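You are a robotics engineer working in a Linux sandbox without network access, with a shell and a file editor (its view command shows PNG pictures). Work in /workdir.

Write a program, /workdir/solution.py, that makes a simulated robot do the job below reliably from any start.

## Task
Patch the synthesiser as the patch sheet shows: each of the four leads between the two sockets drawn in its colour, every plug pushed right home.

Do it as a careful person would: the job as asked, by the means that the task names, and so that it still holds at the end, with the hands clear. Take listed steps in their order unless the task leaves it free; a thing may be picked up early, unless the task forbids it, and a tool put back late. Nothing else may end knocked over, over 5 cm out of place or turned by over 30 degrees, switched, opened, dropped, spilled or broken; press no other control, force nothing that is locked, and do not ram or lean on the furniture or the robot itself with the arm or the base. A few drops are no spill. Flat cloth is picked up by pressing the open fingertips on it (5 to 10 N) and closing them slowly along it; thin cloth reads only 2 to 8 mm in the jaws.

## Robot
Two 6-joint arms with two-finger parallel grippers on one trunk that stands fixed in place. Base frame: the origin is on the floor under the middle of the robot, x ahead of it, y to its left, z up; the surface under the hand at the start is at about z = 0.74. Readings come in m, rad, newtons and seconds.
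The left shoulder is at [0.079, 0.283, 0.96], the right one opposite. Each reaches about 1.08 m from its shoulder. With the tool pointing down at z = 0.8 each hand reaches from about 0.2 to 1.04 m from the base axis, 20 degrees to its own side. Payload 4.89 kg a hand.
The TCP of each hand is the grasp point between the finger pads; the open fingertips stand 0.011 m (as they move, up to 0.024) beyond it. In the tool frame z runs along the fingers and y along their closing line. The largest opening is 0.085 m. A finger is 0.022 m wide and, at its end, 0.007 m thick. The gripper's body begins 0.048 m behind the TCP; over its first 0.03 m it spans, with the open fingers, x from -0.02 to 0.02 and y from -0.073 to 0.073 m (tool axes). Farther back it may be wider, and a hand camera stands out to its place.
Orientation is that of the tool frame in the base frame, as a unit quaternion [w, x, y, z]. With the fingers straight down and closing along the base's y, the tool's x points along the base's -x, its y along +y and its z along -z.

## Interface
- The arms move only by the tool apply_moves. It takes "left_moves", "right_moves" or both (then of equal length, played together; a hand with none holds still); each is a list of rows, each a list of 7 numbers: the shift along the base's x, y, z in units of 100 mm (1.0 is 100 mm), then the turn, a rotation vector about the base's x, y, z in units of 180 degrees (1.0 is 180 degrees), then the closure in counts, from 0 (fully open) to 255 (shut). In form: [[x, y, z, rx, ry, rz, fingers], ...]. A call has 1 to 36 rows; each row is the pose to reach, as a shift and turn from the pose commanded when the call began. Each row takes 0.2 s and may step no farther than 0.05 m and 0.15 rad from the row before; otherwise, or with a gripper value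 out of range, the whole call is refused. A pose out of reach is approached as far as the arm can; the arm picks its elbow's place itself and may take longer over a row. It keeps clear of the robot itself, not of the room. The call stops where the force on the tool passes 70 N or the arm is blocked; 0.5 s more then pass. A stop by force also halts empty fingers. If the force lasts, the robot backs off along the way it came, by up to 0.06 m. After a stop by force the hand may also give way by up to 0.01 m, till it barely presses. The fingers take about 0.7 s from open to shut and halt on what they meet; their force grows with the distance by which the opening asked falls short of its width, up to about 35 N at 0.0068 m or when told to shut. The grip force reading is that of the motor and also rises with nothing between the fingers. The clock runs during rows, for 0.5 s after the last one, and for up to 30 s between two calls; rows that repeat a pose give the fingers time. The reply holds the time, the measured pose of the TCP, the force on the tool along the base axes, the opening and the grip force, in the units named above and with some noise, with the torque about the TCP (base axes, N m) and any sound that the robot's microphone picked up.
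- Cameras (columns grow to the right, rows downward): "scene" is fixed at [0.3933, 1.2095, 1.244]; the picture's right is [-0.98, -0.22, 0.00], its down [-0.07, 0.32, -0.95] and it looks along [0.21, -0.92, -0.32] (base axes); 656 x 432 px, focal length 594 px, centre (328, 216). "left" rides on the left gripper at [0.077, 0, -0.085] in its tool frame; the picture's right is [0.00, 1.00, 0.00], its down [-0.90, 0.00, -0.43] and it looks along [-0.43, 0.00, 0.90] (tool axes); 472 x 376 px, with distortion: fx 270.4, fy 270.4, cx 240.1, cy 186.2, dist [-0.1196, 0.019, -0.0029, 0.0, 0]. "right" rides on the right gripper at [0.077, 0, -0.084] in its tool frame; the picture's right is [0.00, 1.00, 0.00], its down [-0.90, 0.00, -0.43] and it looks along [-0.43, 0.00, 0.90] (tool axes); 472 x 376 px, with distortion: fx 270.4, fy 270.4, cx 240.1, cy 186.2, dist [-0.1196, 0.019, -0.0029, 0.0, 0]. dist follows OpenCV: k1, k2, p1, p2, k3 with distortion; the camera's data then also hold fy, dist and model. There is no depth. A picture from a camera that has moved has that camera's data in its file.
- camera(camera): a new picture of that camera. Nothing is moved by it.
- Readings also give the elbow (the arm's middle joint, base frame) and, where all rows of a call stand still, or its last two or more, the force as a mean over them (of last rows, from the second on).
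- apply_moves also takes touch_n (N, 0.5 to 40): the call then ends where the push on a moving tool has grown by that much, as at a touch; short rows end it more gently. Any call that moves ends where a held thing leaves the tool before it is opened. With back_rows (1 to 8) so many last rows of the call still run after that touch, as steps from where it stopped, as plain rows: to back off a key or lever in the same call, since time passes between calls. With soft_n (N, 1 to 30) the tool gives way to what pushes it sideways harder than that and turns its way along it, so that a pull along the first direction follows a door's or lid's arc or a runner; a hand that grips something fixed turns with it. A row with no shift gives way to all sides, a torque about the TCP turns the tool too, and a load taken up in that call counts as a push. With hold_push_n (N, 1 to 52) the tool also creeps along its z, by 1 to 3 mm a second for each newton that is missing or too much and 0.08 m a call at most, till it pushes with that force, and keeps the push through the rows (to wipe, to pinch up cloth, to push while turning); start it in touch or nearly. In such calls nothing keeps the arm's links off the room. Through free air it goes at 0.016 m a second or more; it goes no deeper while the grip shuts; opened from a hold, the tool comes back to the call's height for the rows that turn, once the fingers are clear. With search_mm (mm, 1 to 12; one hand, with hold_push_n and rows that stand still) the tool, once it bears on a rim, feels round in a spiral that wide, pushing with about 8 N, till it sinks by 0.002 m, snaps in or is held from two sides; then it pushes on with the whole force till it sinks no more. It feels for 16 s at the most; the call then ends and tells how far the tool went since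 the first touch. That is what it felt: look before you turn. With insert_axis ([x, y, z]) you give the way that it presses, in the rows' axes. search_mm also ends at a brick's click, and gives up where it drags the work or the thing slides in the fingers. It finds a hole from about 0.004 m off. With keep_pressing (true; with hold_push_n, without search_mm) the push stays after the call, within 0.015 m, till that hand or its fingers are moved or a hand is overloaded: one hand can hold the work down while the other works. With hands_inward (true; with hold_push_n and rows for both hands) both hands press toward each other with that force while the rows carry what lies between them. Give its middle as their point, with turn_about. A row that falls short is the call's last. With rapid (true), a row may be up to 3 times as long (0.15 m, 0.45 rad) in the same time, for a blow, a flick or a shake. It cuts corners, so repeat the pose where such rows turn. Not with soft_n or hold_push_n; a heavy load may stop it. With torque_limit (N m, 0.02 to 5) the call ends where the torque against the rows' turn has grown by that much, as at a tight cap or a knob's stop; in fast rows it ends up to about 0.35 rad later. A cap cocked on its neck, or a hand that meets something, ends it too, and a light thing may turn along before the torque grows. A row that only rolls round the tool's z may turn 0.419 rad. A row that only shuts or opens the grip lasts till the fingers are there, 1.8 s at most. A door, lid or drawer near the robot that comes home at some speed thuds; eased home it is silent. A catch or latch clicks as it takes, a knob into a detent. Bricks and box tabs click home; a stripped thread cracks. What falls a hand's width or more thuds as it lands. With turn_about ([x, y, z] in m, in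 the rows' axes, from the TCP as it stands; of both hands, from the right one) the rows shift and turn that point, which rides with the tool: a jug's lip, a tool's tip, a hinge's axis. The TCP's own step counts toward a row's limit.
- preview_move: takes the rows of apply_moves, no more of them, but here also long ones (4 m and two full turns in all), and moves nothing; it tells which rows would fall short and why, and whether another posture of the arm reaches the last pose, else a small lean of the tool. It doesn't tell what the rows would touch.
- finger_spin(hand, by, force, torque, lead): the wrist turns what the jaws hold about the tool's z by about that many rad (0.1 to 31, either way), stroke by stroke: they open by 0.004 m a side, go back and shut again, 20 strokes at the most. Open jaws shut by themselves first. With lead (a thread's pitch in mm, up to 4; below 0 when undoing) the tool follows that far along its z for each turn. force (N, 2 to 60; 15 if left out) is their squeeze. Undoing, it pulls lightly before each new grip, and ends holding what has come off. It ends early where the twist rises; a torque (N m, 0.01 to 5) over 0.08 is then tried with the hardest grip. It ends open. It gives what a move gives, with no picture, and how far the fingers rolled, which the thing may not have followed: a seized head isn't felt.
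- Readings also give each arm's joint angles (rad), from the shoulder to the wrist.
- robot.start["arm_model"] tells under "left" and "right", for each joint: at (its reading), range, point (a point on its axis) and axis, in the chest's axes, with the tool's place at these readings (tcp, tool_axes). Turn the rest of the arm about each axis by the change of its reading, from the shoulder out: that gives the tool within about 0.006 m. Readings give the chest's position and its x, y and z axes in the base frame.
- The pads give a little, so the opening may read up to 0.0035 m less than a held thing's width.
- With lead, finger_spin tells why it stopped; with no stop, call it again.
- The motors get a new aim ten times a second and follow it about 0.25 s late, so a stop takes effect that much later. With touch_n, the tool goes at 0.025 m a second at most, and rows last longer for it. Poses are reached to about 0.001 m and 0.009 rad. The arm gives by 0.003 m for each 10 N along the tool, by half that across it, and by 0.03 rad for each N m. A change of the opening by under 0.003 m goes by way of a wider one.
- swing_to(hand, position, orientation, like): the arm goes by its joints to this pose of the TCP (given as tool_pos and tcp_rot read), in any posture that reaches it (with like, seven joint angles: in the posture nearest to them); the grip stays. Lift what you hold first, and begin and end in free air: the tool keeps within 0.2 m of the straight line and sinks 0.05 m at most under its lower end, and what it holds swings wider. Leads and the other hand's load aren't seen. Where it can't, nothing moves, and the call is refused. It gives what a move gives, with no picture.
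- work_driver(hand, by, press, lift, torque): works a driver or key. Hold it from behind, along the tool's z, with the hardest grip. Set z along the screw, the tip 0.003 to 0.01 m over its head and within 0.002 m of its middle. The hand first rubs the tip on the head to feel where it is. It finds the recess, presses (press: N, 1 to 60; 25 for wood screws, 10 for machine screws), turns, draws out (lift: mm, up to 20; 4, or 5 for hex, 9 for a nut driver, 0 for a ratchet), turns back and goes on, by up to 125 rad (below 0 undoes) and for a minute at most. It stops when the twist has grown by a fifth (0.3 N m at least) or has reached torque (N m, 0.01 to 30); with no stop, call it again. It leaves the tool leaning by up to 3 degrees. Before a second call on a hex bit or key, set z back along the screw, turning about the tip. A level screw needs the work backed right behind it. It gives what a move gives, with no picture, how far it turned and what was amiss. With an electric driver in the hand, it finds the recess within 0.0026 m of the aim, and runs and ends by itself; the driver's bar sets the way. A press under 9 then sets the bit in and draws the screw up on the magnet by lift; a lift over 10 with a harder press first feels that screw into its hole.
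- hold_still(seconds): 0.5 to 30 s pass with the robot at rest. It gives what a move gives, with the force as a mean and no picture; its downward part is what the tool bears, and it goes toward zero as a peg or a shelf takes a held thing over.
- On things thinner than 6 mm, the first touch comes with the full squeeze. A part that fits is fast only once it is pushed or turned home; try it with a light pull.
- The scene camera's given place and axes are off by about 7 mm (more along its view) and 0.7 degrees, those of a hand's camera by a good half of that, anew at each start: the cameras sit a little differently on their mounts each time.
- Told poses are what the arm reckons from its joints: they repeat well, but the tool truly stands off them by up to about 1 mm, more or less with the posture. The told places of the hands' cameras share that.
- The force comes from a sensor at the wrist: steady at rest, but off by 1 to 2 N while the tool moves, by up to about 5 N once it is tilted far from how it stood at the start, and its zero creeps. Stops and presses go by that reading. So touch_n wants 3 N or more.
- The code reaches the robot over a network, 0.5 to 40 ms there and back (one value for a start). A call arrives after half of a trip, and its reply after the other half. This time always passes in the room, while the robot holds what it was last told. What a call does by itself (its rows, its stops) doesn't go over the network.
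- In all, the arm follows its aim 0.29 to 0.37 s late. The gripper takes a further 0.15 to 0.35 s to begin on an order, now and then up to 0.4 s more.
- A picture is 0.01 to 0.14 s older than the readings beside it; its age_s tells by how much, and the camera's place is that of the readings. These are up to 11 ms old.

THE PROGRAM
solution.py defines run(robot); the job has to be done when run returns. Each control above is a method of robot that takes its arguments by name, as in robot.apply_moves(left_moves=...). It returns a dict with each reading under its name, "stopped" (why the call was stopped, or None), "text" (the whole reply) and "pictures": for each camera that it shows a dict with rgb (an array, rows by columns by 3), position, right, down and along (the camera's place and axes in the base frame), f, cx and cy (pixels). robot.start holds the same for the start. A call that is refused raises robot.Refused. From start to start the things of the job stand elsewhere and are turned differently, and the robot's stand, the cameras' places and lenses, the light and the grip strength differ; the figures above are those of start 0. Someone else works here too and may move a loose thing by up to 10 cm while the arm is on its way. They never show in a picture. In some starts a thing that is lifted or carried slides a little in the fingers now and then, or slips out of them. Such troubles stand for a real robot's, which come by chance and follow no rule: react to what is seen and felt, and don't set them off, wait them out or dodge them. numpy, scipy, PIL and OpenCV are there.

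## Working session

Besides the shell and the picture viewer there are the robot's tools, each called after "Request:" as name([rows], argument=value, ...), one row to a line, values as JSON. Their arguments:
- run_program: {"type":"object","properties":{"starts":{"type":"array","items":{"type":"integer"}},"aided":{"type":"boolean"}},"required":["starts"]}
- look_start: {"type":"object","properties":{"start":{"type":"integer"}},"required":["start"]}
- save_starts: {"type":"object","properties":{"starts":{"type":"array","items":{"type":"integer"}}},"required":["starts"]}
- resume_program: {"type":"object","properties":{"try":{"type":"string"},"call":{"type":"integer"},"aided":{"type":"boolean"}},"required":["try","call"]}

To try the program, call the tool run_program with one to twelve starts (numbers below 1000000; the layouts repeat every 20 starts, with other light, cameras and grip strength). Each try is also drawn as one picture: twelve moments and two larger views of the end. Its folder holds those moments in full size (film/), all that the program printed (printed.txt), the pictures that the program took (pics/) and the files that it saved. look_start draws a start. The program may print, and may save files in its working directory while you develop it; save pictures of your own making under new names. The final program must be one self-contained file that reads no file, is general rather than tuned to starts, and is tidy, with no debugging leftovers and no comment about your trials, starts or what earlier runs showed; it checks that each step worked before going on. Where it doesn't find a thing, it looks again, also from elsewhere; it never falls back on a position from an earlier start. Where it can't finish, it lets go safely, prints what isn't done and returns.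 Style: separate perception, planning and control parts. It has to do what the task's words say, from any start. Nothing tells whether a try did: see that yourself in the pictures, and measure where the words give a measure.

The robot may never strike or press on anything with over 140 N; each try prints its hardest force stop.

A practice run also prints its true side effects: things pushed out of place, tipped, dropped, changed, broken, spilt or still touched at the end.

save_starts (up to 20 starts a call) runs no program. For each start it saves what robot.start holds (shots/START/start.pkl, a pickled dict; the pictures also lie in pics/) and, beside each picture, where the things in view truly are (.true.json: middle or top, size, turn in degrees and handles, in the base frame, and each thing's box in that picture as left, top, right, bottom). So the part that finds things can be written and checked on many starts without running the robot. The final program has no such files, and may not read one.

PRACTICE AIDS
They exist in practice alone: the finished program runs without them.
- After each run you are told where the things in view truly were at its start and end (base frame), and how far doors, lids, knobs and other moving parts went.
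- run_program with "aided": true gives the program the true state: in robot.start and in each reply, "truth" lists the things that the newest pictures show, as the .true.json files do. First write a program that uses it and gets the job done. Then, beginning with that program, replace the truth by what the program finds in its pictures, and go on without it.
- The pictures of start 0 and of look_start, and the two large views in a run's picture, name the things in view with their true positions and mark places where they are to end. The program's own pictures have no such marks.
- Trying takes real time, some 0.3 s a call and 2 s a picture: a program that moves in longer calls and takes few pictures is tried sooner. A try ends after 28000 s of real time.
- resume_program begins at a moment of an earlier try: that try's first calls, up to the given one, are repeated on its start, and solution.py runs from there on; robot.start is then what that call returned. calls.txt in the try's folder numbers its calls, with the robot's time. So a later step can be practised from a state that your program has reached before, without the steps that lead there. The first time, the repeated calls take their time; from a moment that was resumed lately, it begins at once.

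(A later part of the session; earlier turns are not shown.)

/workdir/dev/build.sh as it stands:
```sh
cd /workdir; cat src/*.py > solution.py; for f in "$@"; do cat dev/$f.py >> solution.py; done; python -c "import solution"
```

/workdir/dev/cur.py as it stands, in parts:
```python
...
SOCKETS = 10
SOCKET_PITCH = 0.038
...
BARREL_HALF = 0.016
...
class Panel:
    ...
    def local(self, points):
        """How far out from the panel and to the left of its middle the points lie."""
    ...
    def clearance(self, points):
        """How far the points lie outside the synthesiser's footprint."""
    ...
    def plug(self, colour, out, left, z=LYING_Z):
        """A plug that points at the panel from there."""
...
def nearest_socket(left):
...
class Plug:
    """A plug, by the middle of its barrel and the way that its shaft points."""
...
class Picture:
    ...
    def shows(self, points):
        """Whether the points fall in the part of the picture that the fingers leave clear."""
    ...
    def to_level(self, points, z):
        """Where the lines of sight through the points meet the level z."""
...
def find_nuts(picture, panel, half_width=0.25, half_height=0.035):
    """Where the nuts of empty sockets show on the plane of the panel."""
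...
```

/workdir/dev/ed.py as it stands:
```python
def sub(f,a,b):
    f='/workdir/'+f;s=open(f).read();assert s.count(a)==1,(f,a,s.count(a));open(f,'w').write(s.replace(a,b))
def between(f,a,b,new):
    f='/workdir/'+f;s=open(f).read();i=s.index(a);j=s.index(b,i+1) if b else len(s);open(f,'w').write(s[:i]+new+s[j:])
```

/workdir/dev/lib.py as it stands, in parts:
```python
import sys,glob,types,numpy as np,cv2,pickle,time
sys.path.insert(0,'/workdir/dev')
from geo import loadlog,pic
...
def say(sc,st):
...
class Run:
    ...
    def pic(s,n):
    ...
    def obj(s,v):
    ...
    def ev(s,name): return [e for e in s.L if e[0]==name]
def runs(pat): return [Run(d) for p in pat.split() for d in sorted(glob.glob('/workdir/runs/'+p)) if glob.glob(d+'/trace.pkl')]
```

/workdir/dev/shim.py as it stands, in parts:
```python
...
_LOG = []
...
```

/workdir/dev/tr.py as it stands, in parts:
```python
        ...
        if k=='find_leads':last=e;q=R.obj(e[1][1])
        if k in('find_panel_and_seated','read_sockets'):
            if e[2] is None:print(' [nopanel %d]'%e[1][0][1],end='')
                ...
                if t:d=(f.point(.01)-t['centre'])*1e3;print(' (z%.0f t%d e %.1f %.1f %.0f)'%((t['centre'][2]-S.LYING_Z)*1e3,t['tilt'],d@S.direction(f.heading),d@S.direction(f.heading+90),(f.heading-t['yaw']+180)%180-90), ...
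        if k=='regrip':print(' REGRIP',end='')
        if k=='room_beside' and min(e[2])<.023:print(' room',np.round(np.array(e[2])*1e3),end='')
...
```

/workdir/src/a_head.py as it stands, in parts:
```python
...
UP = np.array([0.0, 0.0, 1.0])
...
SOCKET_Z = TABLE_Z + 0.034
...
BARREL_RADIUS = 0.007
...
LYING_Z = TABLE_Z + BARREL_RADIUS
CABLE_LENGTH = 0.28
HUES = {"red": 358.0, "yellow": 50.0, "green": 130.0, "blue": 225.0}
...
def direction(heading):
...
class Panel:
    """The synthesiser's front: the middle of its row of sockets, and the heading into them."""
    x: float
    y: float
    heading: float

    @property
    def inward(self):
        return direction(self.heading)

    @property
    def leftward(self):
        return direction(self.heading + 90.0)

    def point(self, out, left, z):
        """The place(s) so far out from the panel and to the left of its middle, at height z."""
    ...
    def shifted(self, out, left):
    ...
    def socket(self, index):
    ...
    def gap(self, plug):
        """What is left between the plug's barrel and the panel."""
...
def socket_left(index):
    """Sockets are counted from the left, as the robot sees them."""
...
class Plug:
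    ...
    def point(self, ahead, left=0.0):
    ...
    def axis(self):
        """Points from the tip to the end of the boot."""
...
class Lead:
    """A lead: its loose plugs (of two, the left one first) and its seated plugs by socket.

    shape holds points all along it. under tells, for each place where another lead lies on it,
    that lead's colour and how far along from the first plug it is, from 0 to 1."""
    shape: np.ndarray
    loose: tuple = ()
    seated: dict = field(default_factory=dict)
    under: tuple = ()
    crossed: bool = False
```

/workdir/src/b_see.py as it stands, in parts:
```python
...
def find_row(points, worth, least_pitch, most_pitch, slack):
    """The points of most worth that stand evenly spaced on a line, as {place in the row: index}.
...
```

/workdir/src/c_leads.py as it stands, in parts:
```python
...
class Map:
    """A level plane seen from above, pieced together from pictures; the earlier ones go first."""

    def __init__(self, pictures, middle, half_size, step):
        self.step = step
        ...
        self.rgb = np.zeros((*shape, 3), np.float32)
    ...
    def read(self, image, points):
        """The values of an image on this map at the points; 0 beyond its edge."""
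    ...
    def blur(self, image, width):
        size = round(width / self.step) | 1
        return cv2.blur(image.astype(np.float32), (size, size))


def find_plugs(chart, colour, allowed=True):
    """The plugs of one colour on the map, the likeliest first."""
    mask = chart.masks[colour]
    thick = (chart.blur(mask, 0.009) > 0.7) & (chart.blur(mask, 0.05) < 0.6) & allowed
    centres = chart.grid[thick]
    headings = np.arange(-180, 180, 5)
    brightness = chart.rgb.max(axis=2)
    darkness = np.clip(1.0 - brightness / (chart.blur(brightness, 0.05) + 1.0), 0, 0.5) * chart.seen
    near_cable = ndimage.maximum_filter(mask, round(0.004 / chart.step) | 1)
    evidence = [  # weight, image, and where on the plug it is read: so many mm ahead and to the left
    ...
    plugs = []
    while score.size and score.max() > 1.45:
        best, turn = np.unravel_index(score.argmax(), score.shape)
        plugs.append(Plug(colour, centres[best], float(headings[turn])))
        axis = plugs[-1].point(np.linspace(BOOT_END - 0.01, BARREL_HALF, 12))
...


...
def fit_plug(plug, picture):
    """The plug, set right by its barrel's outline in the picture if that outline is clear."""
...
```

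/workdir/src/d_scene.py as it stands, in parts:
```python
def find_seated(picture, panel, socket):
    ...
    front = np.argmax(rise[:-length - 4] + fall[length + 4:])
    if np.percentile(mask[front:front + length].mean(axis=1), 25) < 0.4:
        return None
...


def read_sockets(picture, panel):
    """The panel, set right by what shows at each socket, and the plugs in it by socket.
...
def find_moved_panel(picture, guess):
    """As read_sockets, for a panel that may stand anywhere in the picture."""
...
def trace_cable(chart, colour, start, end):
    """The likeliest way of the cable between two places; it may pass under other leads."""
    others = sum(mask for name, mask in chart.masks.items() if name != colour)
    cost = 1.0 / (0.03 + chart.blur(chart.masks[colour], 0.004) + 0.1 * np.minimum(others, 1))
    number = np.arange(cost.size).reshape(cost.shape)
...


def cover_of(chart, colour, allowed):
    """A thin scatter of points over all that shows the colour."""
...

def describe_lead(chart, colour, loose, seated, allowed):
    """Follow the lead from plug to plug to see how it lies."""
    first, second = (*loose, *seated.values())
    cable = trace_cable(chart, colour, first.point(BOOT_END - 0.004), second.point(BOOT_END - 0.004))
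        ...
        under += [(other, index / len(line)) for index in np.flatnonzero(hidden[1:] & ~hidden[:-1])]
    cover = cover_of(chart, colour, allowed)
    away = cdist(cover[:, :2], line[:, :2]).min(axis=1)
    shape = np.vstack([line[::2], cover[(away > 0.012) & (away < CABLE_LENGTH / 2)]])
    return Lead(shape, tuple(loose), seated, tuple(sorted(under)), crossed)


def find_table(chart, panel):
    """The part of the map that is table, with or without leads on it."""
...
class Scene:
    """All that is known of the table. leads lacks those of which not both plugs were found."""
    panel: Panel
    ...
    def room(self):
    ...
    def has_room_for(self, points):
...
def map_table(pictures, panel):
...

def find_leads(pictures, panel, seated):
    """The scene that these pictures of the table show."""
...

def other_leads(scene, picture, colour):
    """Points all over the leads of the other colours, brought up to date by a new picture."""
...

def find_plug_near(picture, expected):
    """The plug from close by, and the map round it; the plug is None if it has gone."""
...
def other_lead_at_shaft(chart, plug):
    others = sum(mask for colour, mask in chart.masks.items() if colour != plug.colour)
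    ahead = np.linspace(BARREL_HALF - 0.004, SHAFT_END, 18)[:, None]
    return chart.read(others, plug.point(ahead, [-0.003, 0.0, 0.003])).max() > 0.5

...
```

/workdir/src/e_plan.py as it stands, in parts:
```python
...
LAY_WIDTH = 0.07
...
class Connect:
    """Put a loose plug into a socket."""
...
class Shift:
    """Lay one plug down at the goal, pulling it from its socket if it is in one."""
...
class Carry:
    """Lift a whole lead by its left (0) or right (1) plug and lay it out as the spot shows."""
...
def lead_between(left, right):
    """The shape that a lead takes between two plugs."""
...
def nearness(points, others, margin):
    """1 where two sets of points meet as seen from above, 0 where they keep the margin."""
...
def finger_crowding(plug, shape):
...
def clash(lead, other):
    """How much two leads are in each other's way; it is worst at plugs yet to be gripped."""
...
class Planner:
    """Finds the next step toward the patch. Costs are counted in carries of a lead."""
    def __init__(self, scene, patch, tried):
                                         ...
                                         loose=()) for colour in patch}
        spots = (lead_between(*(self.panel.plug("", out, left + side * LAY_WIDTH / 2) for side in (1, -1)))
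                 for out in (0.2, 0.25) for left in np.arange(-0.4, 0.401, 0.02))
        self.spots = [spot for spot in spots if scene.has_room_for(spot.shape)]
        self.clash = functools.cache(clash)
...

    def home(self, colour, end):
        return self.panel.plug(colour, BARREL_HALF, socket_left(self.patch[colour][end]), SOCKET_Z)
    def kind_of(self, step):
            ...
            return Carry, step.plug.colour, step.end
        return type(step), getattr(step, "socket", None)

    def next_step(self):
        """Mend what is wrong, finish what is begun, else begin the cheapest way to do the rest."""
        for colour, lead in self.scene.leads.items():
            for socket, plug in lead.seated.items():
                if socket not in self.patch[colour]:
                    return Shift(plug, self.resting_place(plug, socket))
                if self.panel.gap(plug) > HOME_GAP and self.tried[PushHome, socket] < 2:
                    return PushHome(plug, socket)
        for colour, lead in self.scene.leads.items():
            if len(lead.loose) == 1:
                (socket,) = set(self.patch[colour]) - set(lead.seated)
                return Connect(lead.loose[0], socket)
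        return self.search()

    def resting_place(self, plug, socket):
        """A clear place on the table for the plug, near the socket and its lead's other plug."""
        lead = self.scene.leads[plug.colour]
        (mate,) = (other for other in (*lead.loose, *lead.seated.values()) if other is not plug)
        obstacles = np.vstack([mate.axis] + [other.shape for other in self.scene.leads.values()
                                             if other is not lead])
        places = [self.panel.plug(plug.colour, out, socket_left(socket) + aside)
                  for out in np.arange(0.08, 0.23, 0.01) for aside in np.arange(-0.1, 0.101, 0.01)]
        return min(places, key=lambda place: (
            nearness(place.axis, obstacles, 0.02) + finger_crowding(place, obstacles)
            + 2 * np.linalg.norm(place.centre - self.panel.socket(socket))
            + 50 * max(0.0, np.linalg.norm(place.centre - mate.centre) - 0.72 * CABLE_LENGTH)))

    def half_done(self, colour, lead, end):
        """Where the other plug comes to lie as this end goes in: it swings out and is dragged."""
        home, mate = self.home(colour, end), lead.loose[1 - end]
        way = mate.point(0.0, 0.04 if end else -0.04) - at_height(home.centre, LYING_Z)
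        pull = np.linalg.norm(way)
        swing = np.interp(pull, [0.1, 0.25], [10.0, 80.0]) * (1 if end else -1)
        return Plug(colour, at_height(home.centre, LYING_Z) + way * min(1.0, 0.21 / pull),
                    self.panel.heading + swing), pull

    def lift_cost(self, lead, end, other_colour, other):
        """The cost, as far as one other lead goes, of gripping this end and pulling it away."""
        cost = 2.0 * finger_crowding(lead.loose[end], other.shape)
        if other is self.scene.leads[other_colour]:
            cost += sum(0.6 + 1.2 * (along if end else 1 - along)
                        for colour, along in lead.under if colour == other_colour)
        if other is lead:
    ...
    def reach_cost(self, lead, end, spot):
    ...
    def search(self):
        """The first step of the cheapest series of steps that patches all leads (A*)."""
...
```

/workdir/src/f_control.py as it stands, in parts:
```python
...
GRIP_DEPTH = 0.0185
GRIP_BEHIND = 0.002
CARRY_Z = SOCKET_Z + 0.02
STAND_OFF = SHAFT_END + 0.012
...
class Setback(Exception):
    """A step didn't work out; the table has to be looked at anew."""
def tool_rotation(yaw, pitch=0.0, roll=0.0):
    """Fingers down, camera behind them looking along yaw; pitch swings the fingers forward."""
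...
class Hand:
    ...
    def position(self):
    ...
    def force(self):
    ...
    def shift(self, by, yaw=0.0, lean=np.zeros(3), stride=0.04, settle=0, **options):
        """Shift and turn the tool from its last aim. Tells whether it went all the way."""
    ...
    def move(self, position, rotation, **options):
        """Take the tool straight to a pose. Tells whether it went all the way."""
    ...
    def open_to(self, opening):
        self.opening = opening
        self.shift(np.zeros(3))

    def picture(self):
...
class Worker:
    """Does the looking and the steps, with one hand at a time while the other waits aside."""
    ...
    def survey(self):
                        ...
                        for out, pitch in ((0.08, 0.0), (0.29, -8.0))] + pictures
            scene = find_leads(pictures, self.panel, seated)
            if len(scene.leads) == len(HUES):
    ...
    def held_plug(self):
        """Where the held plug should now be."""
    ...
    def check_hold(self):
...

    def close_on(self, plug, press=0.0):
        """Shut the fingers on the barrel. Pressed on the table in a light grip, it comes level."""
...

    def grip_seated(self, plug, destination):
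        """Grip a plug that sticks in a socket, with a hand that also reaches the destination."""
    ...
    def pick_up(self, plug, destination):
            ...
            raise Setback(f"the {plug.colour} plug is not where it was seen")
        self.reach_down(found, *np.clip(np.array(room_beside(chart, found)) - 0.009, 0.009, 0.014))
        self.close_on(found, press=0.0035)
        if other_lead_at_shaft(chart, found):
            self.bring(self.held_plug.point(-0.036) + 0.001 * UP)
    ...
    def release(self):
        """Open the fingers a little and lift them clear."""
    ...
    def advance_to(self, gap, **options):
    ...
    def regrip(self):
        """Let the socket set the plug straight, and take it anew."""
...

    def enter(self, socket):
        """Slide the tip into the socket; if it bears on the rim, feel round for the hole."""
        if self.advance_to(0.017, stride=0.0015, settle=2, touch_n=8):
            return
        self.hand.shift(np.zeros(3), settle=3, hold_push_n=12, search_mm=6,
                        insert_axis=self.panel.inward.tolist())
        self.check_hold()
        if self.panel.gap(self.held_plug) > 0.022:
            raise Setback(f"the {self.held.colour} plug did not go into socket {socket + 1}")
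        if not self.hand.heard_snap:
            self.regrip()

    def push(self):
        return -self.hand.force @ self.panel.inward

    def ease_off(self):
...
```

View /workdir/tmp/a.png

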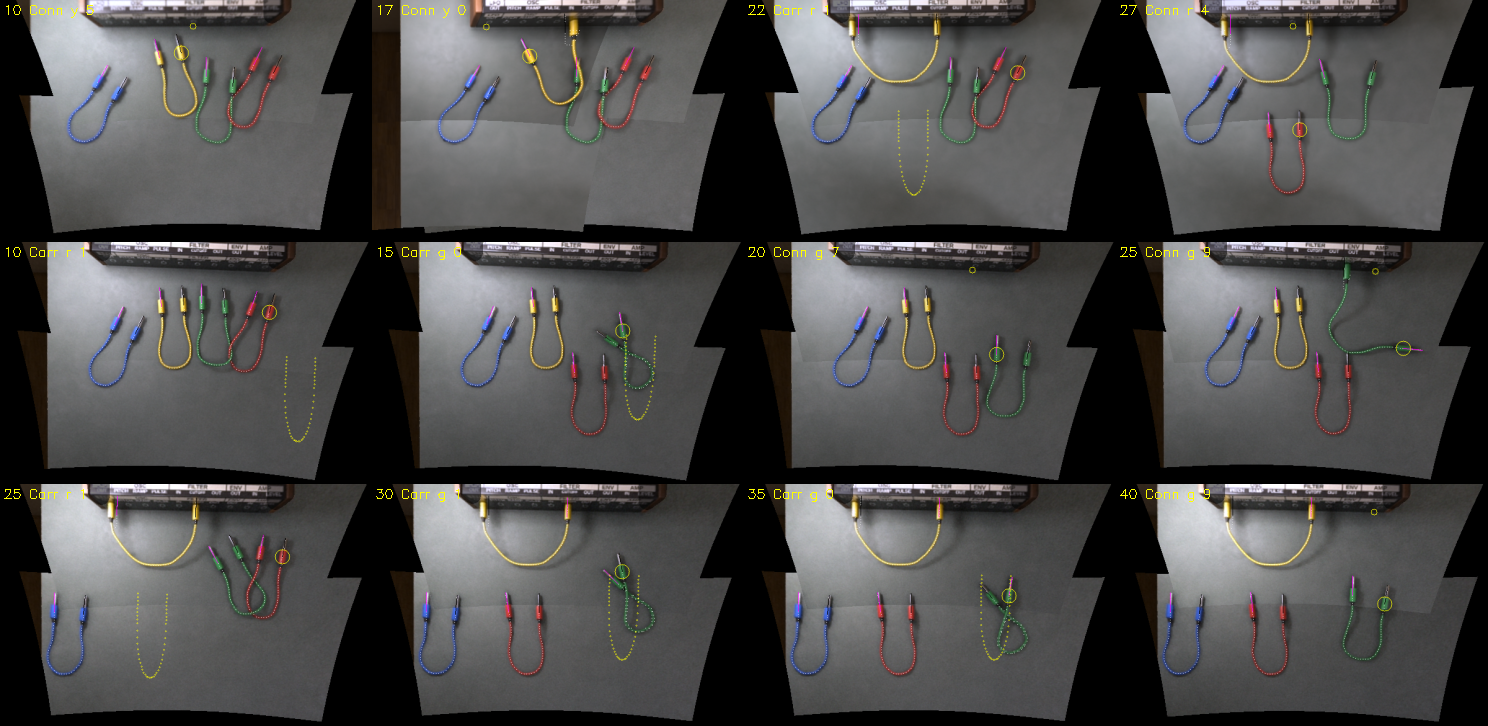

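```bash
cd /workdir && python - <<'E'
import sys;sys.path.insert(0,'dev')
from ed import *
sub('src/c_leads.py','''        return cv2.blur(image.astype(np.float32), (size, size))
''','''        return cv2.blur(image.astype(np.float32), (size, size))

    def others(self, colour):
        """The mask of all other colours."""
        return np.minimum(sum(mask for name, mask in self.masks.items() if name != colour), 1.0)

    def bridged(self, colour):
        """The colour's mask, carried on under the cables that cross it."""
        closed = ndimage.grey_closing(self.masks[colour], round(0.01 / self.step) | 1)
        crossing = ndimage.maximum_filter(self.others(colour), 3)
        return np.maximum(self.masks[colour], np.minimum(closed, crossing))
''')
sub('src/c_leads.py','''    mask = chart.masks[colour]
    thick''','''    mask = chart.bridged(colour)
    thick''')
sub('src/d_scene.py','''    others = sum(mask for name, mask in chart.masks.items() if name != colour)
    cost = 1.0 / (0.03 + chart.blur(chart.masks[colour], 0.004) + 0.1 * np.minimum(others, 1))''','''    cost = 1.0 / (0.03 + chart.blur(chart.masks[colour], 0.004) + 0.1 * chart.others(colour))''')
sub('src/d_scene.py','''    others = sum(mask for colour, mask in chart.masks.items() if colour != plug.colour)
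''','')
sub('src/d_scene.py','chart.read(others, plug','chart.read(chart.others(plug.colour), plug')
E
cat > tmp/t12.py <<'E'
import sys;sys.path.insert(0,'/workdir/dev')
from lib import *
import inspect
s=inspect.getsource(S.find_plugs).replace('> 1.45','> 0.9').replace('plugs.append(Plug(','SC.append(score.max());plugs.append(Plug(').replace('def find_plugs','def fp')
S.SC=[];exec(s,S.__dict__)
A=[];B=[]
for R in runs(sys.argv[1]):
    for e in R.ev('find_leads'):
        P,q,seated=R.obj(e[1]);ch=S.map_table(P,q);al=S.find_table(ch,q)&(q.clearance(ch.grid)>.004);n=e[1][0][0][1]
        for c in S.HUES:
            own=[p for p in seated.values() if p.colour==c];k=2-len(own)
            if not k:continue
            S.SC.clear();pl=S.fp(ch,c,al);sh=[P[0].to_level(p.centre,S.LYING_Z) for p in own]
            L=[(sc,p) for sc,p in zip(S.SC,pl) if all(np.linalg.norm(p.centre-x)>.02 for x in sh)]+[(0,None)]*3
            A.append((L[k-1][0],L[k][0]))
            old=e[2]['leads'].get(c);d=max(min(np.linalg.norm(o[2]-p.centre) for _,p in L[:k] if p) for o in old['loose']) if old else -1
            if L[k-1][0]<1.8 or L[k][0]>1.4 or d>.004 or d<0:print(R.name,n,c,k,np.round([x[0] for x in L[:k+1]],2),L[k][1] and np.round(q.local(L[k][1].centre),2),round(d*1e3))
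    for e in R.ev('find_plug_near'):
        p,x=R.obj(e[1]);ch=S.Map([p],x.centre,(.08,.08),.001);S.SC.clear();S.fp(ch,x.colour,np.linalg.norm(ch.grid-x.centre,axis=2)<.025);B.append(S.SC[0] if S.SC else 0)
A=np.array(A);print(np.percentile(A[:,0],[0,1,5,50]),np.percentile(A[:,1],[50,95,99,100]),np.sort(B)[:8])
E
time python tmp/t12.py '009_* 008_*' > tmp/o.txt; wc -l tmp/o.txt; tail -40 tmp/o.txt
```

```text
49 tmp/o.txt
009_start45 30 yellow 2 [2.72 2.68 1.6 ] [0.14 0.  ] 0
009_start46 10 yellow 2 [2.69 2.67 1.46] [ 0.23 -0.  ] 0
009_start46 15 yellow 2 [2.77 2.76 1.48] [0.23 0.  ] 0
009_start46 35 green 2 [2.7  2.49 1.54] [ 0.25 -0.19] 0
009_start49 10 red 2 [2.6  2.57 1.57] [ 0.15 -0.22] 0
009_start49 10 yellow 2 [2.79 2.77 1.71] [ 0.15 -0.05] 0
009_start49 15 yellow 2 [2.77 2.72 1.72] [ 0.15 -0.05] 0
009_start52 10 yellow 2 [2.77 2.73 1.61] [ 0.13 -0.  ] 0
009_start52 20 yellow 2 [2.78 2.75 1.61] [0.13 0.  ] 0
009_start52 25 yellow 2 [2.77 2.72 1.59] [ 0.13 -0.  ] 0
009_start52 30 yellow 2 [2.76 2.71 1.64] [0.13 0.  ] 0
009_start52 35 yellow 1 [2.76 1.45] [ 0.18 -0.05] 0
009_start55 10 yellow 2 [2.78 2.76 1.49] [ 0.16 -0.01] 0
009_start55 20 red 2 [2.6  2.42 1.5 ] [ 0.3  -0.33] 0
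009_start55 20 yellow 2 [2.58 2.56 1.4 ] [ 0.16 -0.01] 0
009_start55 25 red 2 [2.6  2.4  1.75] [ 0.25 -0.33] 0
009_start55 45 red 2 [2.62 2.46 1.5 ] [ 0.31 -0.32] 0
009_start56 15 yellow 1 [2.77 1.43] [ 0.14 -0.05] 0
009_start56 15 green 2 [2.36 1.43 0.  ] None -1000
009_start56 17 yellow 1 [2.71 1.81] [ 0.12 -0.06] 0
009_start57 20 red 2 [2.69 2.55 1.5 ] [ 0.37 -0.33] 0
009_start57 35 yellow 2 [2.78 2.78 1.4 ] [0.4  0.15] 0
008_start104 10 yellow 2 [2.78 2.76 1.51] [0.23 0.06] 0
008_start104 16 yellow 2 [2.8  2.79 1.41] [0.39 0.17] 0
008_start104 22 yellow 2 [2.8  2.79 1.45] [0.39 0.16] 0
008_start104 28 yellow 2 [2.8  2.78 1.43] [0.38 0.18] 0
008_start104 34 yellow 2 [2.79 2.77 1.43] [0.37 0.19] 0
008_start104 38 yellow 2 [2.8  2.77 1.41] [0.4  0.15] 0
008_start104 44 yellow 2 [2.77 2.76 1.44] [0.39 0.15] 0
008_start104 62 yellow 1 [2.77 1.53] [0.17 0.22] 0
008_start2 28 red 2 [2.61 2.46 1.4 ] [ 0.3  -0.31] 0
008_start2 28 yellow 2 [2.48 2.41 1.4 ] [0.25 0.14] 0
008_start2 44 yellow 2 [2.66 2.48 1.61] [0.22 0.02] 0
008_start2 50 yellow 2 [2.62 2.51 1.6 ] [0.22 0.01] 0
008_start2 56 red 2 [2.59 2.43 1.44] [ 0.3  -0.31] 0
008_start2 56 yellow 2 [2.69 2.46 1.6 ] [0.22 0.01] 0
008_start2 62 red 2 [2.59 2.44 1.42] [ 0.3  -0.31] 0
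008_start2 62 yellow 2 [2.63 2.5  1.62] [0.22 0.01] 0
008_start2 75 red 2 [2.57 2.45 1.46] [ 0.3  -0.31] 0
[1.4263 2.0254 2.2791 2.7067] [0.     1.4937 1.6386 1.8144] [2.1443 2.1585 2.3986 2.3994 2.4446 2.4487 2.4504 2.4773]
real	3m3.401s
user	2m57.315s
sys	0m2.494s
```

```bash
cd /workdir && python - <<'E'
import sys;sys.path.insert(0,'dev')
from ed import *
sub('src/c_leads.py','''def find_plugs(chart, colour, allowed=True):
    """The plugs of one colour on the map, the likeliest first."""''','''def find_plugs(chart, colour, allowed=True, strict=False):
    """The plugs of one colour on the map, the likeliest first; if strict, only the sure ones."""''')
sub('src/c_leads.py','score.max() > 1.45','score.max() > (1.9 if strict else 1.3)')
sub('src/d_scene.py','25) < 0.4:','25) < 0.22:')
between('src/d_scene.py','def find_leads(','def other_leads','''def find_leads(pictures, panel, seated, strict):
    """The scene that these pictures of the table show."""
    chart = map_table(pictures, panel)
    table = find_table(chart, panel)
    allowed = table & (panel.clearance(chart.grid) > 0.004)
    leads = {}
    for colour in HUES:
        own = {socket: plug for socket, plug in seated.items() if plug.colour == colour}
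        taken = [picture.to_level(plug.centre, LYING_Z) for plug in own.values() for picture in pictures]
        loose = [plug for plug in find_plugs(chart, colour, allowed, strict)
                 if all(np.linalg.norm(plug.centre - place) > 0.02 for place in taken)]
        lead = Lead(cover_of(chart, colour, allowed), tuple(loose[:max(2 - len(own), 0)]), own)
        leads[colour] = follow_lead(chart, colour, lead) if lead.whole else lead
    return Scene(panel, leads, chart, table)


''')
sub('src/d_scene.py','''def describe_lead(chart, colour, loose, seated, allowed):
    """Follow the lead from plug to plug to see how it lies."""
    first, second = (*loose, *seated.values())''','''def follow_lead(chart, colour, lead):
    """Follow the lead from plug to plug to see how it lies."""
    loose = lead.loose
    first, second = lead.plugs''')
sub('src/d_scene.py','''    cover = cover_of(chart, colour, allowed)
    away = cdist(cover[:, :2], line[:, :2]).min(axis=1)
    shape = np.vstack([line[::2], cover[(away > 0.012) & (away < CABLE_LENGTH / 2)]])
    return Lead(shape, tuple(loose), seated, tuple(sorted(under)), crossed)''','''    away = cdist(lead.shape[:, :2], line[:, :2]).min(axis=1)
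    shape = np.vstack([line[::2], lead.shape[(away > 0.012) & (away < CABLE_LENGTH / 2)]])
    return Lead(shape, loose, lead.seated, tuple(sorted(under)), crossed)''')
sub('src/d_scene.py','''"""All that is known of the table. leads lacks those of which not both plugs were found."""''','''"""All that is known of the table: the panel, the leads by colour, and the free room."""''')
sub('src/a_head.py','''    crossed: bool = False
''','''    crossed: bool = False

    @property
    def plugs(self):
        return (*self.loose, *self.seated.values())

    @property
    def whole(self):
        """Whether both of its plugs have been found."""
        return len(self.plugs) == 2
''')
between('src/e_plan.py','''        for colour, lead in self.scene.leads.items():
            if len(lead.loose) == 1:''','    def half_done','''        for colour, lead in self.scene.leads.items():
            if len(lead.seated) == 1:
                return self.second_end(colour, lead)
        for lead in self.scene.leads.values():
            if len(lead.loose) == 1:
                return self.fetch(lead)
        return self.search()

    def second_end(self, colour, lead):
        """Connect the lead's other plug; if that can't be had, unplug it to begin again."""
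        ((socket, plug),) = lead.seated.items()
        end = 1 - self.patch[colour].index(socket)
        if lead.loose and self.tried[Connect, colour, end] < 4 * (1 + self.tried[Shift, colour]):
            return Connect(lead.loose[0], self.patch[colour][end])
        return Shift(plug, self.resting_place(plug, socket))

    def fetch(self, lead):
        """Carry a lead into the open by the only plug of it that shows."""
        others = [other for other in self.scene.leads.values() if other is not lead]
        spot = min(self.spots, key=lambda spot: (
            sum(clash(spot, other) for other in others) + self.reach_cost(lead, 0, spot)
            + abs(self.panel.local(spot.shape)[:, 1].mean())))
        return Carry(lead.loose[0], 0, spot)

    def resting_place(self, plug, socket):
        """A clear place on the table for the plug, near the socket and its lead's other plug."""
        lead = self.scene.leads[plug.colour]
        mates = [other for other in lead.plugs if other is not plug]
        obstacles = np.vstack([mate.axis for mate in mates]
                              + [other.shape for other in self.scene.leads.values() if other is not lead])

        def cost(place):
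            pull = max((np.linalg.norm(place.centre - mate.centre) for mate in mates), default=0.0)
            return (nearness(place.axis, obstacles, 0.02) + finger_crowding(place, obstacles)
                    + 2 * np.linalg.norm(place.centre - self.panel.socket(socket))
                    + 50 * max(0.0, pull - 0.72 * CABLE_LENGTH))

        return min((self.panel.plug(plug.colour, out, socket_left(socket) + aside)
                    for out in np.arange(0.08, 0.23, 0.01) for aside in np.arange(-0.1, 0.101, 0.01)), key=cost)

''')
sub('src/e_plan.py','''        return type(step), getattr(step, "socket", None)''','''        return type(step), step.socket if isinstance(step, PushHome) else step.plug.colour''')
sub('src/e_plan.py','''        spots = (lead_between(*(self.panel.plug("", out, left + side * LAY_WIDTH / 2) for side in (1, -1)))
                 for out in (0.2, 0.25) for left in np.arange(-0.4, 0.401, 0.02))
        self.spots = [spot for spot in spots if scene.has_room_for(spot.shape)]''','''        spots = (self.spot(out, left) for out in (0.2, 0.25) for left in np.arange(-0.4, 0.401, 0.02))
        self.spots = [spot for spot in spots if scene.has_room_for(spot.shape)] or [self.spot(0.2, 0.0)]''')
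sub('src/e_plan.py','''    def home(self, colour, end):''','''    def spot(self, out, left):
        """A lead as it lies once it has been laid out there."""
        return lead_between(*(self.panel.plug("", out, left + side * LAY_WIDTH / 2) for side in (1, -1)))

    def home(self, colour, end):''')
between('src/f_control.py','            scene = find_leads(','    @property\n    def held_plug','''            scene = find_leads(pictures, self.panel, seated, strict=True)
            if all(lead.whole for lead in scene.leads.values()):
                return scene
        return find_leads(pictures, self.panel, seated, strict=False)

''')
between('src/f_control.py','    def close_on(','    def grip_seated','''    def close_on(self, plug):
        """Shut the fingers on the barrel, which lies between them."""
        self.held = plug
        self.held_offset = self.hand.rotation.inv().apply(plug.centre - self.hand.position) * [1, 0, 1]
        self.hand.heard_snap = False
        self.hand.open_to(0.0)
        self.check_hold()

    def press_level(self):
        """Stroke down the barrel in a light grip, so that it lies flat on the table."""
        self.hand.open_to(2 * BARREL_RADIUS - 0.002)
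        for _ in range(3):
            if self.hand.shift((PRESSING_Z - self.hand.position[2]) * UP, stride=0.0012, settle=1):
                break

    def reach_down(self, plug, left, right, short=0.0):
        """Bring the fingers down beside the barrel, so far to the left and right of its axis."""
        hand = self.hand
        hand.opening = left + right
        place = plug.point(-GRIP_BEHIND, (left - right) / 2) + (GRIP_DEPTH + short) * UP
        rotation = tool_rotation(plug.heading)
        hand.move(place + 0.035 * UP, rotation, stride=0.025, settle=2)
        if not hand.move(place, rotation, stride=0.003, touch_n=4):
            hand.shift(0.0003 * max(hand.force[2], 0.0) * UP)
        if np.linalg.norm(hand.position - place) > 0.005:
            raise Setback(f"the fingers could not get down beside the {plug.colour} plug")

''')
sub('src/f_control.py','''0.009, 0.014))
        self.close_on(found, press=0.0035)
''','''0.009, 0.014), short=0.0015)
        self.press_level()
        self.close_on(found)
        self.hand.shift((self.hand.position[2] - PRESSING_Z + 0.001) * UP)
''')
sub('src/f_control.py','CARRY_Z =','PRESSING_Z = LYING_Z + 0.015\nCARRY_Z =')
sub('src/f_control.py','''        self.opening = opening
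        self.shift(np.zeros(3))''','''        self.opening = opening
        self.shift(np.zeros(3), settle=3)''')
between('src/f_control.py','    def enter(','    def push(','''    def enter(self, socket):
        """Slide the tip into the socket; if it bears on the rim, feel round for the hole."""
        smooth = self.advance_to(0.017, stride=0.0015, settle=2, touch_n=8)
        if not smooth:
            self.check_hold()
            self.hand.shift(np.zeros(3), settle=3, hold_push_n=12, search_mm=6,
                            insert_axis=self.panel.inward.tolist())
        self.check_hold()
        if self.panel.gap(self.held_plug) > 0.022:
            raise Setback(f"the {self.held.colour} plug did not go into socket {socket + 1}")
        if not self.hand.heard_snap and (not smooth or abs(self.held_plug.centre[2] - SOCKET_Z) > 0.0015):
            self.regrip()

''')
E
cat > dev/faults.py <<'E'


# ---- fault injection ----
import random as _rnd
_run2 = run
def run(robot):
    rnd = _rnd.Random(int(np.asarray(robot.start['pictures']['left']['rgb']).sum()))
    kinds = ['drop_high', 'drop_low', 'wrong', 'short', 'offgrip', 'panel', 'drop_lay', 'slide']
    rnd.shuffle(kinds); todo = kinds[:5]; on = {}
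    def note(k): _LOG.append(('fault', k)); print('FAULT', k)
    do, bring, line_up, push_home, reach_down = Worker.do, Worker.bring, Worker.line_up, Worker.push_home, Worker.reach_down
    def _do(s, step, planner):
        on.clear()
        fit = ['drop_high', 'drop_lay'] if isinstance(step, Carry) else ['drop_low', 'wrong', 'short', 'offgrip', 'panel', 'slide'] if isinstance(step, Connect) else []
        c = [k for k in todo if k in fit]
        if c and rnd.random() < (0.8 if isinstance(step, Carry) else 0.5):
            k = c[0]
            if k == 'wrong':
                used = {x for l in planner.scene.leads.values() for x in l.seated}
                free = [x for x in (step.socket - 1, step.socket + 1) if 0 <= x < 10 and x not in used]
                if free: step = Connect(step.plug, rnd.choice(free))
                else: k = None
            if k: todo.remove(k); on[k] = 0; note(k)
        do(s, step, planner)
    def drop(s):
        s.hand.open_to(0.03); s.hand.open_to(0.0); s.check_hold()
    def _bring(s, centre, *a, **k):
        z = s.held_plug.centre[2]
        if 'drop_high' in on and centre[2] > 1.0:
            bring(s, s.held_plug.centre + (centre - s.held_plug.centre) * rnd.uniform(.3, 1), *a, **k); drop(s)
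        if 'drop_lay' in on and z > 1.0 and centre[2] < z - .04 and rnd.random() < .7: drop(s)
        if 'drop_low' in on and z > 0.78:
            bring(s, s.held_plug.centre + (centre - s.held_plug.centre) * rnd.uniform(.4, 1), *a, **k); drop(s)
        bring(s, centre, *a, **k)
    def _line_up(s, socket):
        if 'panel' in on:
            a = rnd.uniform(-90, 90) + 180 * (rnd.random() < .3); d = rnd.uniform(.03, .1) * direction(a)
            p = s.panel.shifted(d[0], d[1]); s.panel = Panel(p.x, p.y, p.heading + rnd.uniform(-6, 6)); note(str(d.round(3)))
        if 'slide' in on:
            d = np.array([rnd.uniform(-.004, .004), 0, rnd.uniform(-.004, .002)]); s.held_offset = s.held_offset + d; note(str(d.round(4)))
        line_up(s, socket)
    def _push_home(s, **k):
        if 'short' in on:
            s.advance_to(rnd.uniform(.002, .014), stride=.0015, settle=2); s.ease_off(); s.release()
        else: push_home(s, **k)
    def _reach_down(s, plug, *a, **k):
        if 'offgrip' in on: plug = replace(plug, centre=plug.point(rnd.choice([-.008, .008])))
        reach_down(s, plug, *a, **k)
    Worker.do, Worker.bring, Worker.line_up, Worker.push_home, Worker.reach_down = _do, _bring, _line_up, _push_home, _reach_down
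    _run2(robot)
E
python - <<'E'
import sys;sys.path.insert(0,'/workdir/dev')
from ed import *
sub('dev/tr.py',"        if k=='regrip'","        if k=='fault':print(' <<%s>>'%e[1],end='')\n        if k=='find_moved_panel':print(' [moved %s]'%(e[2] and 'ok'),end='')\n        if k=='regrip'")
from lib import *
from collections import Counter
patch=dict(yellow=[0,5],red=[2,4],blue=[6,8],green=[7,9])
R=Run('009_start46')
p=R.pic(12);print(S.fit_plug(S.Plug('red',np.array([.3,0.5,.747]),0.),p).centre)
for e in R.ev('find_leads')[:7]:
    P,q,seated=R.obj(e[1]);t=time.time();sc=S.find_leads(P,q,seated,True);t1=time.time();st=S.Planner(sc,patch,Counter()).next_step();print(say(sc,st),round(t1-t,1),round(time.time()-t1,1),end=' | ')
    for c in ('green','yellow'):
      for k in (0,1):
        l=sc.leads[c];s2=S.replace(sc,leads={**sc.leads,c:S.Lead(l.shape[:50*k],l.loose[:k],l.seated)});print(say(s2,S.Planner(s2,patch,Counter()).next_step()),end='; ')
    print()
print(S.cover_of(sc.chart,'red',False).shape)
rng=np.random.default_rng(0)
for R in runs('009_start41 009_start47 009_start53'):
  for e in R.ev('find_panel_and_seated')[::2]:
    p,g=R.obj(e[1][:2]);d=rng.uniform(.03,.1)*S.direction(rng.uniform(0,360));h=g.shifted(*d[:2]);h=S.Panel(h.x,h.y,h.heading+rng.uniform(-10,10))
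    a=S.read_sockets(p,h);b=S.find_moved_panel(p,h);print(a and 'ALIAS',b and (round(np.linalg.norm(g.local(b[0].point(0,0,0)))*1e3),set(b[1])==set(e[2][1])),end=' ')
E
```

```text
[0.3   0.5   0.747]
Carr b0->[0.25 0.28] 1.7 1.0 | Carr b0->[ 0.25 -0.08]; Carr g0->[ 0.25 -0.08]; Carr r1->[0.25 0.08]; Carr y0->[0.2 0. ]; 
Conn y 5 1.5 0.7 | Conn y 5; Carr g0->[0.2  0.14]; Carr r1->[0.25 0.08]; Carr y0->[0.2 0. ]; 
Conn y 0 1.4 0.2 | Conn y 0; Conn y 0; Shif y; Conn y 0; 
Carr r1->[0.25 0.08] 1.3 0.6 | Carr r1->[0.25 0.08]; Carr g0->[0.25 0.  ]; Carr r1->[0.25 0.08]; Carr r1->[0.25 0.08]; 
Carr g1->[ 0.2  -0.16] 1.3 0.6 | Conn r 2; Carr g0->[ 0.25 -0.04]; Carr g1->[ 0.2  -0.16]; Carr g1->[ 0.2  -0.16]; 
Carr g0->[ 0.2  -0.16] 1.4 0.5 | Conn r 2; Carr g0->[ 0.25 -0.04]; Carr g0->[ 0.2  -0.16]; Carr g0->[ 0.2  -0.16]; 
Conn g 9 1.2 0.4 | Conn r 2; Carr g0->[ 0.2  -0.04]; Conn g 9; Conn g 9; 
(0, 3)
None None None None None (0, True) None (1, True) None (1, True) None (0, True) None (1, True) None (0, True) None None None (1, True) None (1, True) None (0, True) None (0, True) None (1, True) None (1, True) None (1, True) None (1, True) None (1, True) None None None None None (0, True) None (0, True) None (0, True) None (0, True) /workdir/dev/cur.py:488: RuntimeWarning: invalid value encountered in divide
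  normals /= np.linalg.norm(normals, axis=1, keepdims=True)
```

```bash
cd /workdir && python - <<'E'
import sys;sys.path.insert(0,'/workdir/dev')
from ed import *
sub('src/c_leads.py','normals /= np.linalg.norm(normals, axis=1, keepdims=True)','normals /= np.linalg.norm(normals, axis=1, keepdims=True) + 1e-9')
E
cat > tmp/t13.py <<'E'
import sys;sys.path.insert(0,'/workdir/dev')
from lib import *
rng=np.random.default_rng(0);N=0
for R in runs('009_start41 009_start47 009_start53'):
  for e in R.ev('find_panel_and_seated')[::2]:
    p,g=R.obj(e[1][:2]);d=rng.uniform(.03,.1)*S.direction(rng.uniform(0,360));h=g.shifted(*d[:2]);h=S.Panel(h.x,h.y,h.heading+rng.uniform(-10,10))
    b=S.find_moved_panel(p,h);N+=1
    if not b:
        print(R.name,e[1][0][1],d.round(2),round(h.heading-g.heading),sorted(e[2][1]),end=' ')
        for out in (0,.05,-.05,.1,-.1):
            n=g.local(p.to_level(S.find_nuts(p,h.shifted(out,0),.4,.06),S.SOCKET_Z));n=n[np.abs(n[:,0])<.003];print(''.join(map(str,sorted(S.nearest_socket(x) for x in n[:,1]))),end=',')
        print()
print(N)
E
python tmp/t13.py
```

```text
009_start41 9 [-0.01  0.07  0.  ] -9 [] 34567,01,89,,,
009_start41 19 [ 0.01 -0.03  0.  ] 8 [] 2345678,,01,,,
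009_start47 9 [-0.05  0.05  0.  ] 10 [] ,01234,,789,,
009_start53 9 [0.03 0.04 0.  ] -1 [] 0123,,23456789,,,
009_start53 19 [0.01 0.09 0.  ] -9 [9] 12345,,5678,,,
24
```

```bash
cd /workdir && python - <<'E'
import sys;sys.path.insert(0,'/workdir/dev')
from ed import *
between('src/b_see.py','    fronts = np.reshape(','        if len(row) >= SOCKETS - 3','''    marks = np.reshape([plug.point(BARREL_HALF) for plug in plugs], (-1, 3))
    for out in sorted(np.arange(-4, 5) * 0.03, key=abs):
        nuts = find_nuts(picture, guess.shifted(out, 0.0), half_width=0.4, half_height=0.05)
        nuts = picture.to_level(nuts, SOCKET_Z)
        marks = np.vstack([marks, nuts[cdist(nuts, marks).min(axis=1, initial=1.0) > 0.003]])
        marks = marks[np.argsort(-guess.local(marks)[:, 1])]
        row = find_row(marks, np.ones(len(marks)), 0.88 * SOCKET_PITCH, 1.12 * SOCKET_PITCH,
                       0.006 if plugs else 0.004)
''')
E
time python tmp/t13.py; cat tmp/t.py | head -30; time python tmp/t.py 2>&1 | cut -c1-160 | tail -14
```

```text
009_start41 9 [-0.01  0.07  0.  ] -9 [] 34567,01,89,,,
24
import sys;sys.path.insert(0,'dev')
from lib import *
M={}
for run in RUNS:
    L=loadlog(run);tp=true_panel(L[:6]);print(run[-12:],np.round([tp.x,tp.y,tp.heading],4))
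    for side,idx in (('left',[0,2,3,4]),('right',[6,7,8,9])):
        ps=[S.Picture(pic(L[i]),np.zeros(6)) for i in idx];t0=time.time()
        p=S.find_panel(ps[0],S.Panel(.76,.02,0))
        if p is None: print('  NONE');continue
        r=S.calibrate(ps,p)
        if r is None: print('  NOCAL');continue
        m,q=r;M[run,side]=(m,(q.x,q.y,q.heading))
        print('  ',side[0],np.round([(p.x-tp.x)*1e3,(p.y-tp.y)*1e3],1),'->',np.round([(q.x-tp.x)*1e3,(q.y-tp.y)*1e3,q.heading],2),'mount',np.round(m*1e3,1),'%.1fs'%(time.time()-t0))
        if side=='left':
            r=S.read_sheet(S.Picture(pic(L[1]),m),q)
            if r!={'red':[2,4],'yellow':[0,5],'green':[7,9],'blue':[6,8]}:print('SHEET',r)
pickle.dump(M,open('tmp/mounts.pkl','wb'))
   l [-5.8 -4.8] -> [-0.87  0.82  1.94] mount [ 3.9  1.1 -4.4  3.8 -6.4 -4.4] 0.4s
   r [-2.1  1.9] -> [-0.67 -0.9   2.  ] mount [-3.3 -0.7 -2.9  4.4 -2.  11.5] 0.4s
/007_start26 [ 0.8105 -0.06   -1.    ]
   l [-8.8  2.9] -> [ 0.88  1.85 -1.17] mount [-1.7  5.2 -9.8 -3.2 -0.8  2.8] 0.2s
   r [ 3.3 -1.3] -> [-0.52 -0.6  -1.31] mount [ 1.9 -2.2 -3.3  2.2  3.6  1.4] 0.2s
007_start308 [0.8105 0.142  1.    ]
   l [-1.   0.8] -> [-1.62 -1.22  1.2 ] mount [-0.4 -1.3  9.5  3.3  5.7  2.2] 0.2s
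   r [ 6.  -0.1] -> [ 0.29 -1.53  1.29] mount [-2.5 -4.   5.9  6.5 -3.8  1.3] 0.3s
/007_start32 [ 0.8155  0.088  -2.    ]
   l [-0.6  1.7] -> [-0.27  0.46 -2.02] mount [-2.2  2.4 -0.4 -7.7 -2.7  0.8] 0.3s
   r [-5.3  3.1] -> [-0.03  0.93 -2.27] mount [-2.8 -0.   1.   7.5 -2.1  4.6] 0.3s
/007_start36 [0.7185 0.02   0.    ]
   l [-10.7  -1.5] -> [-0.79 -0.04  0.53] mount [ 1.   1.8 -0.8  8.7 -1.   3. ] 0.3s
   r [1.1 1.3] -> [-0.31 -0.48  0.32] mount [ 2.2 -2.1 -1.   5.1 12.1 -1.1] 0.3s
real	0m29.108s
user	0m28.403s
sys	0m0.757s

real	0m10.927s
user	0m10.715s
sys	0m0.442s
```

```bash
cd /workdir && python tmp/t.py 2>&1 | grep -cE 'NONE|NOCAL|SHEET'; sh dev/build.sh shim faults
```

```text
0
```

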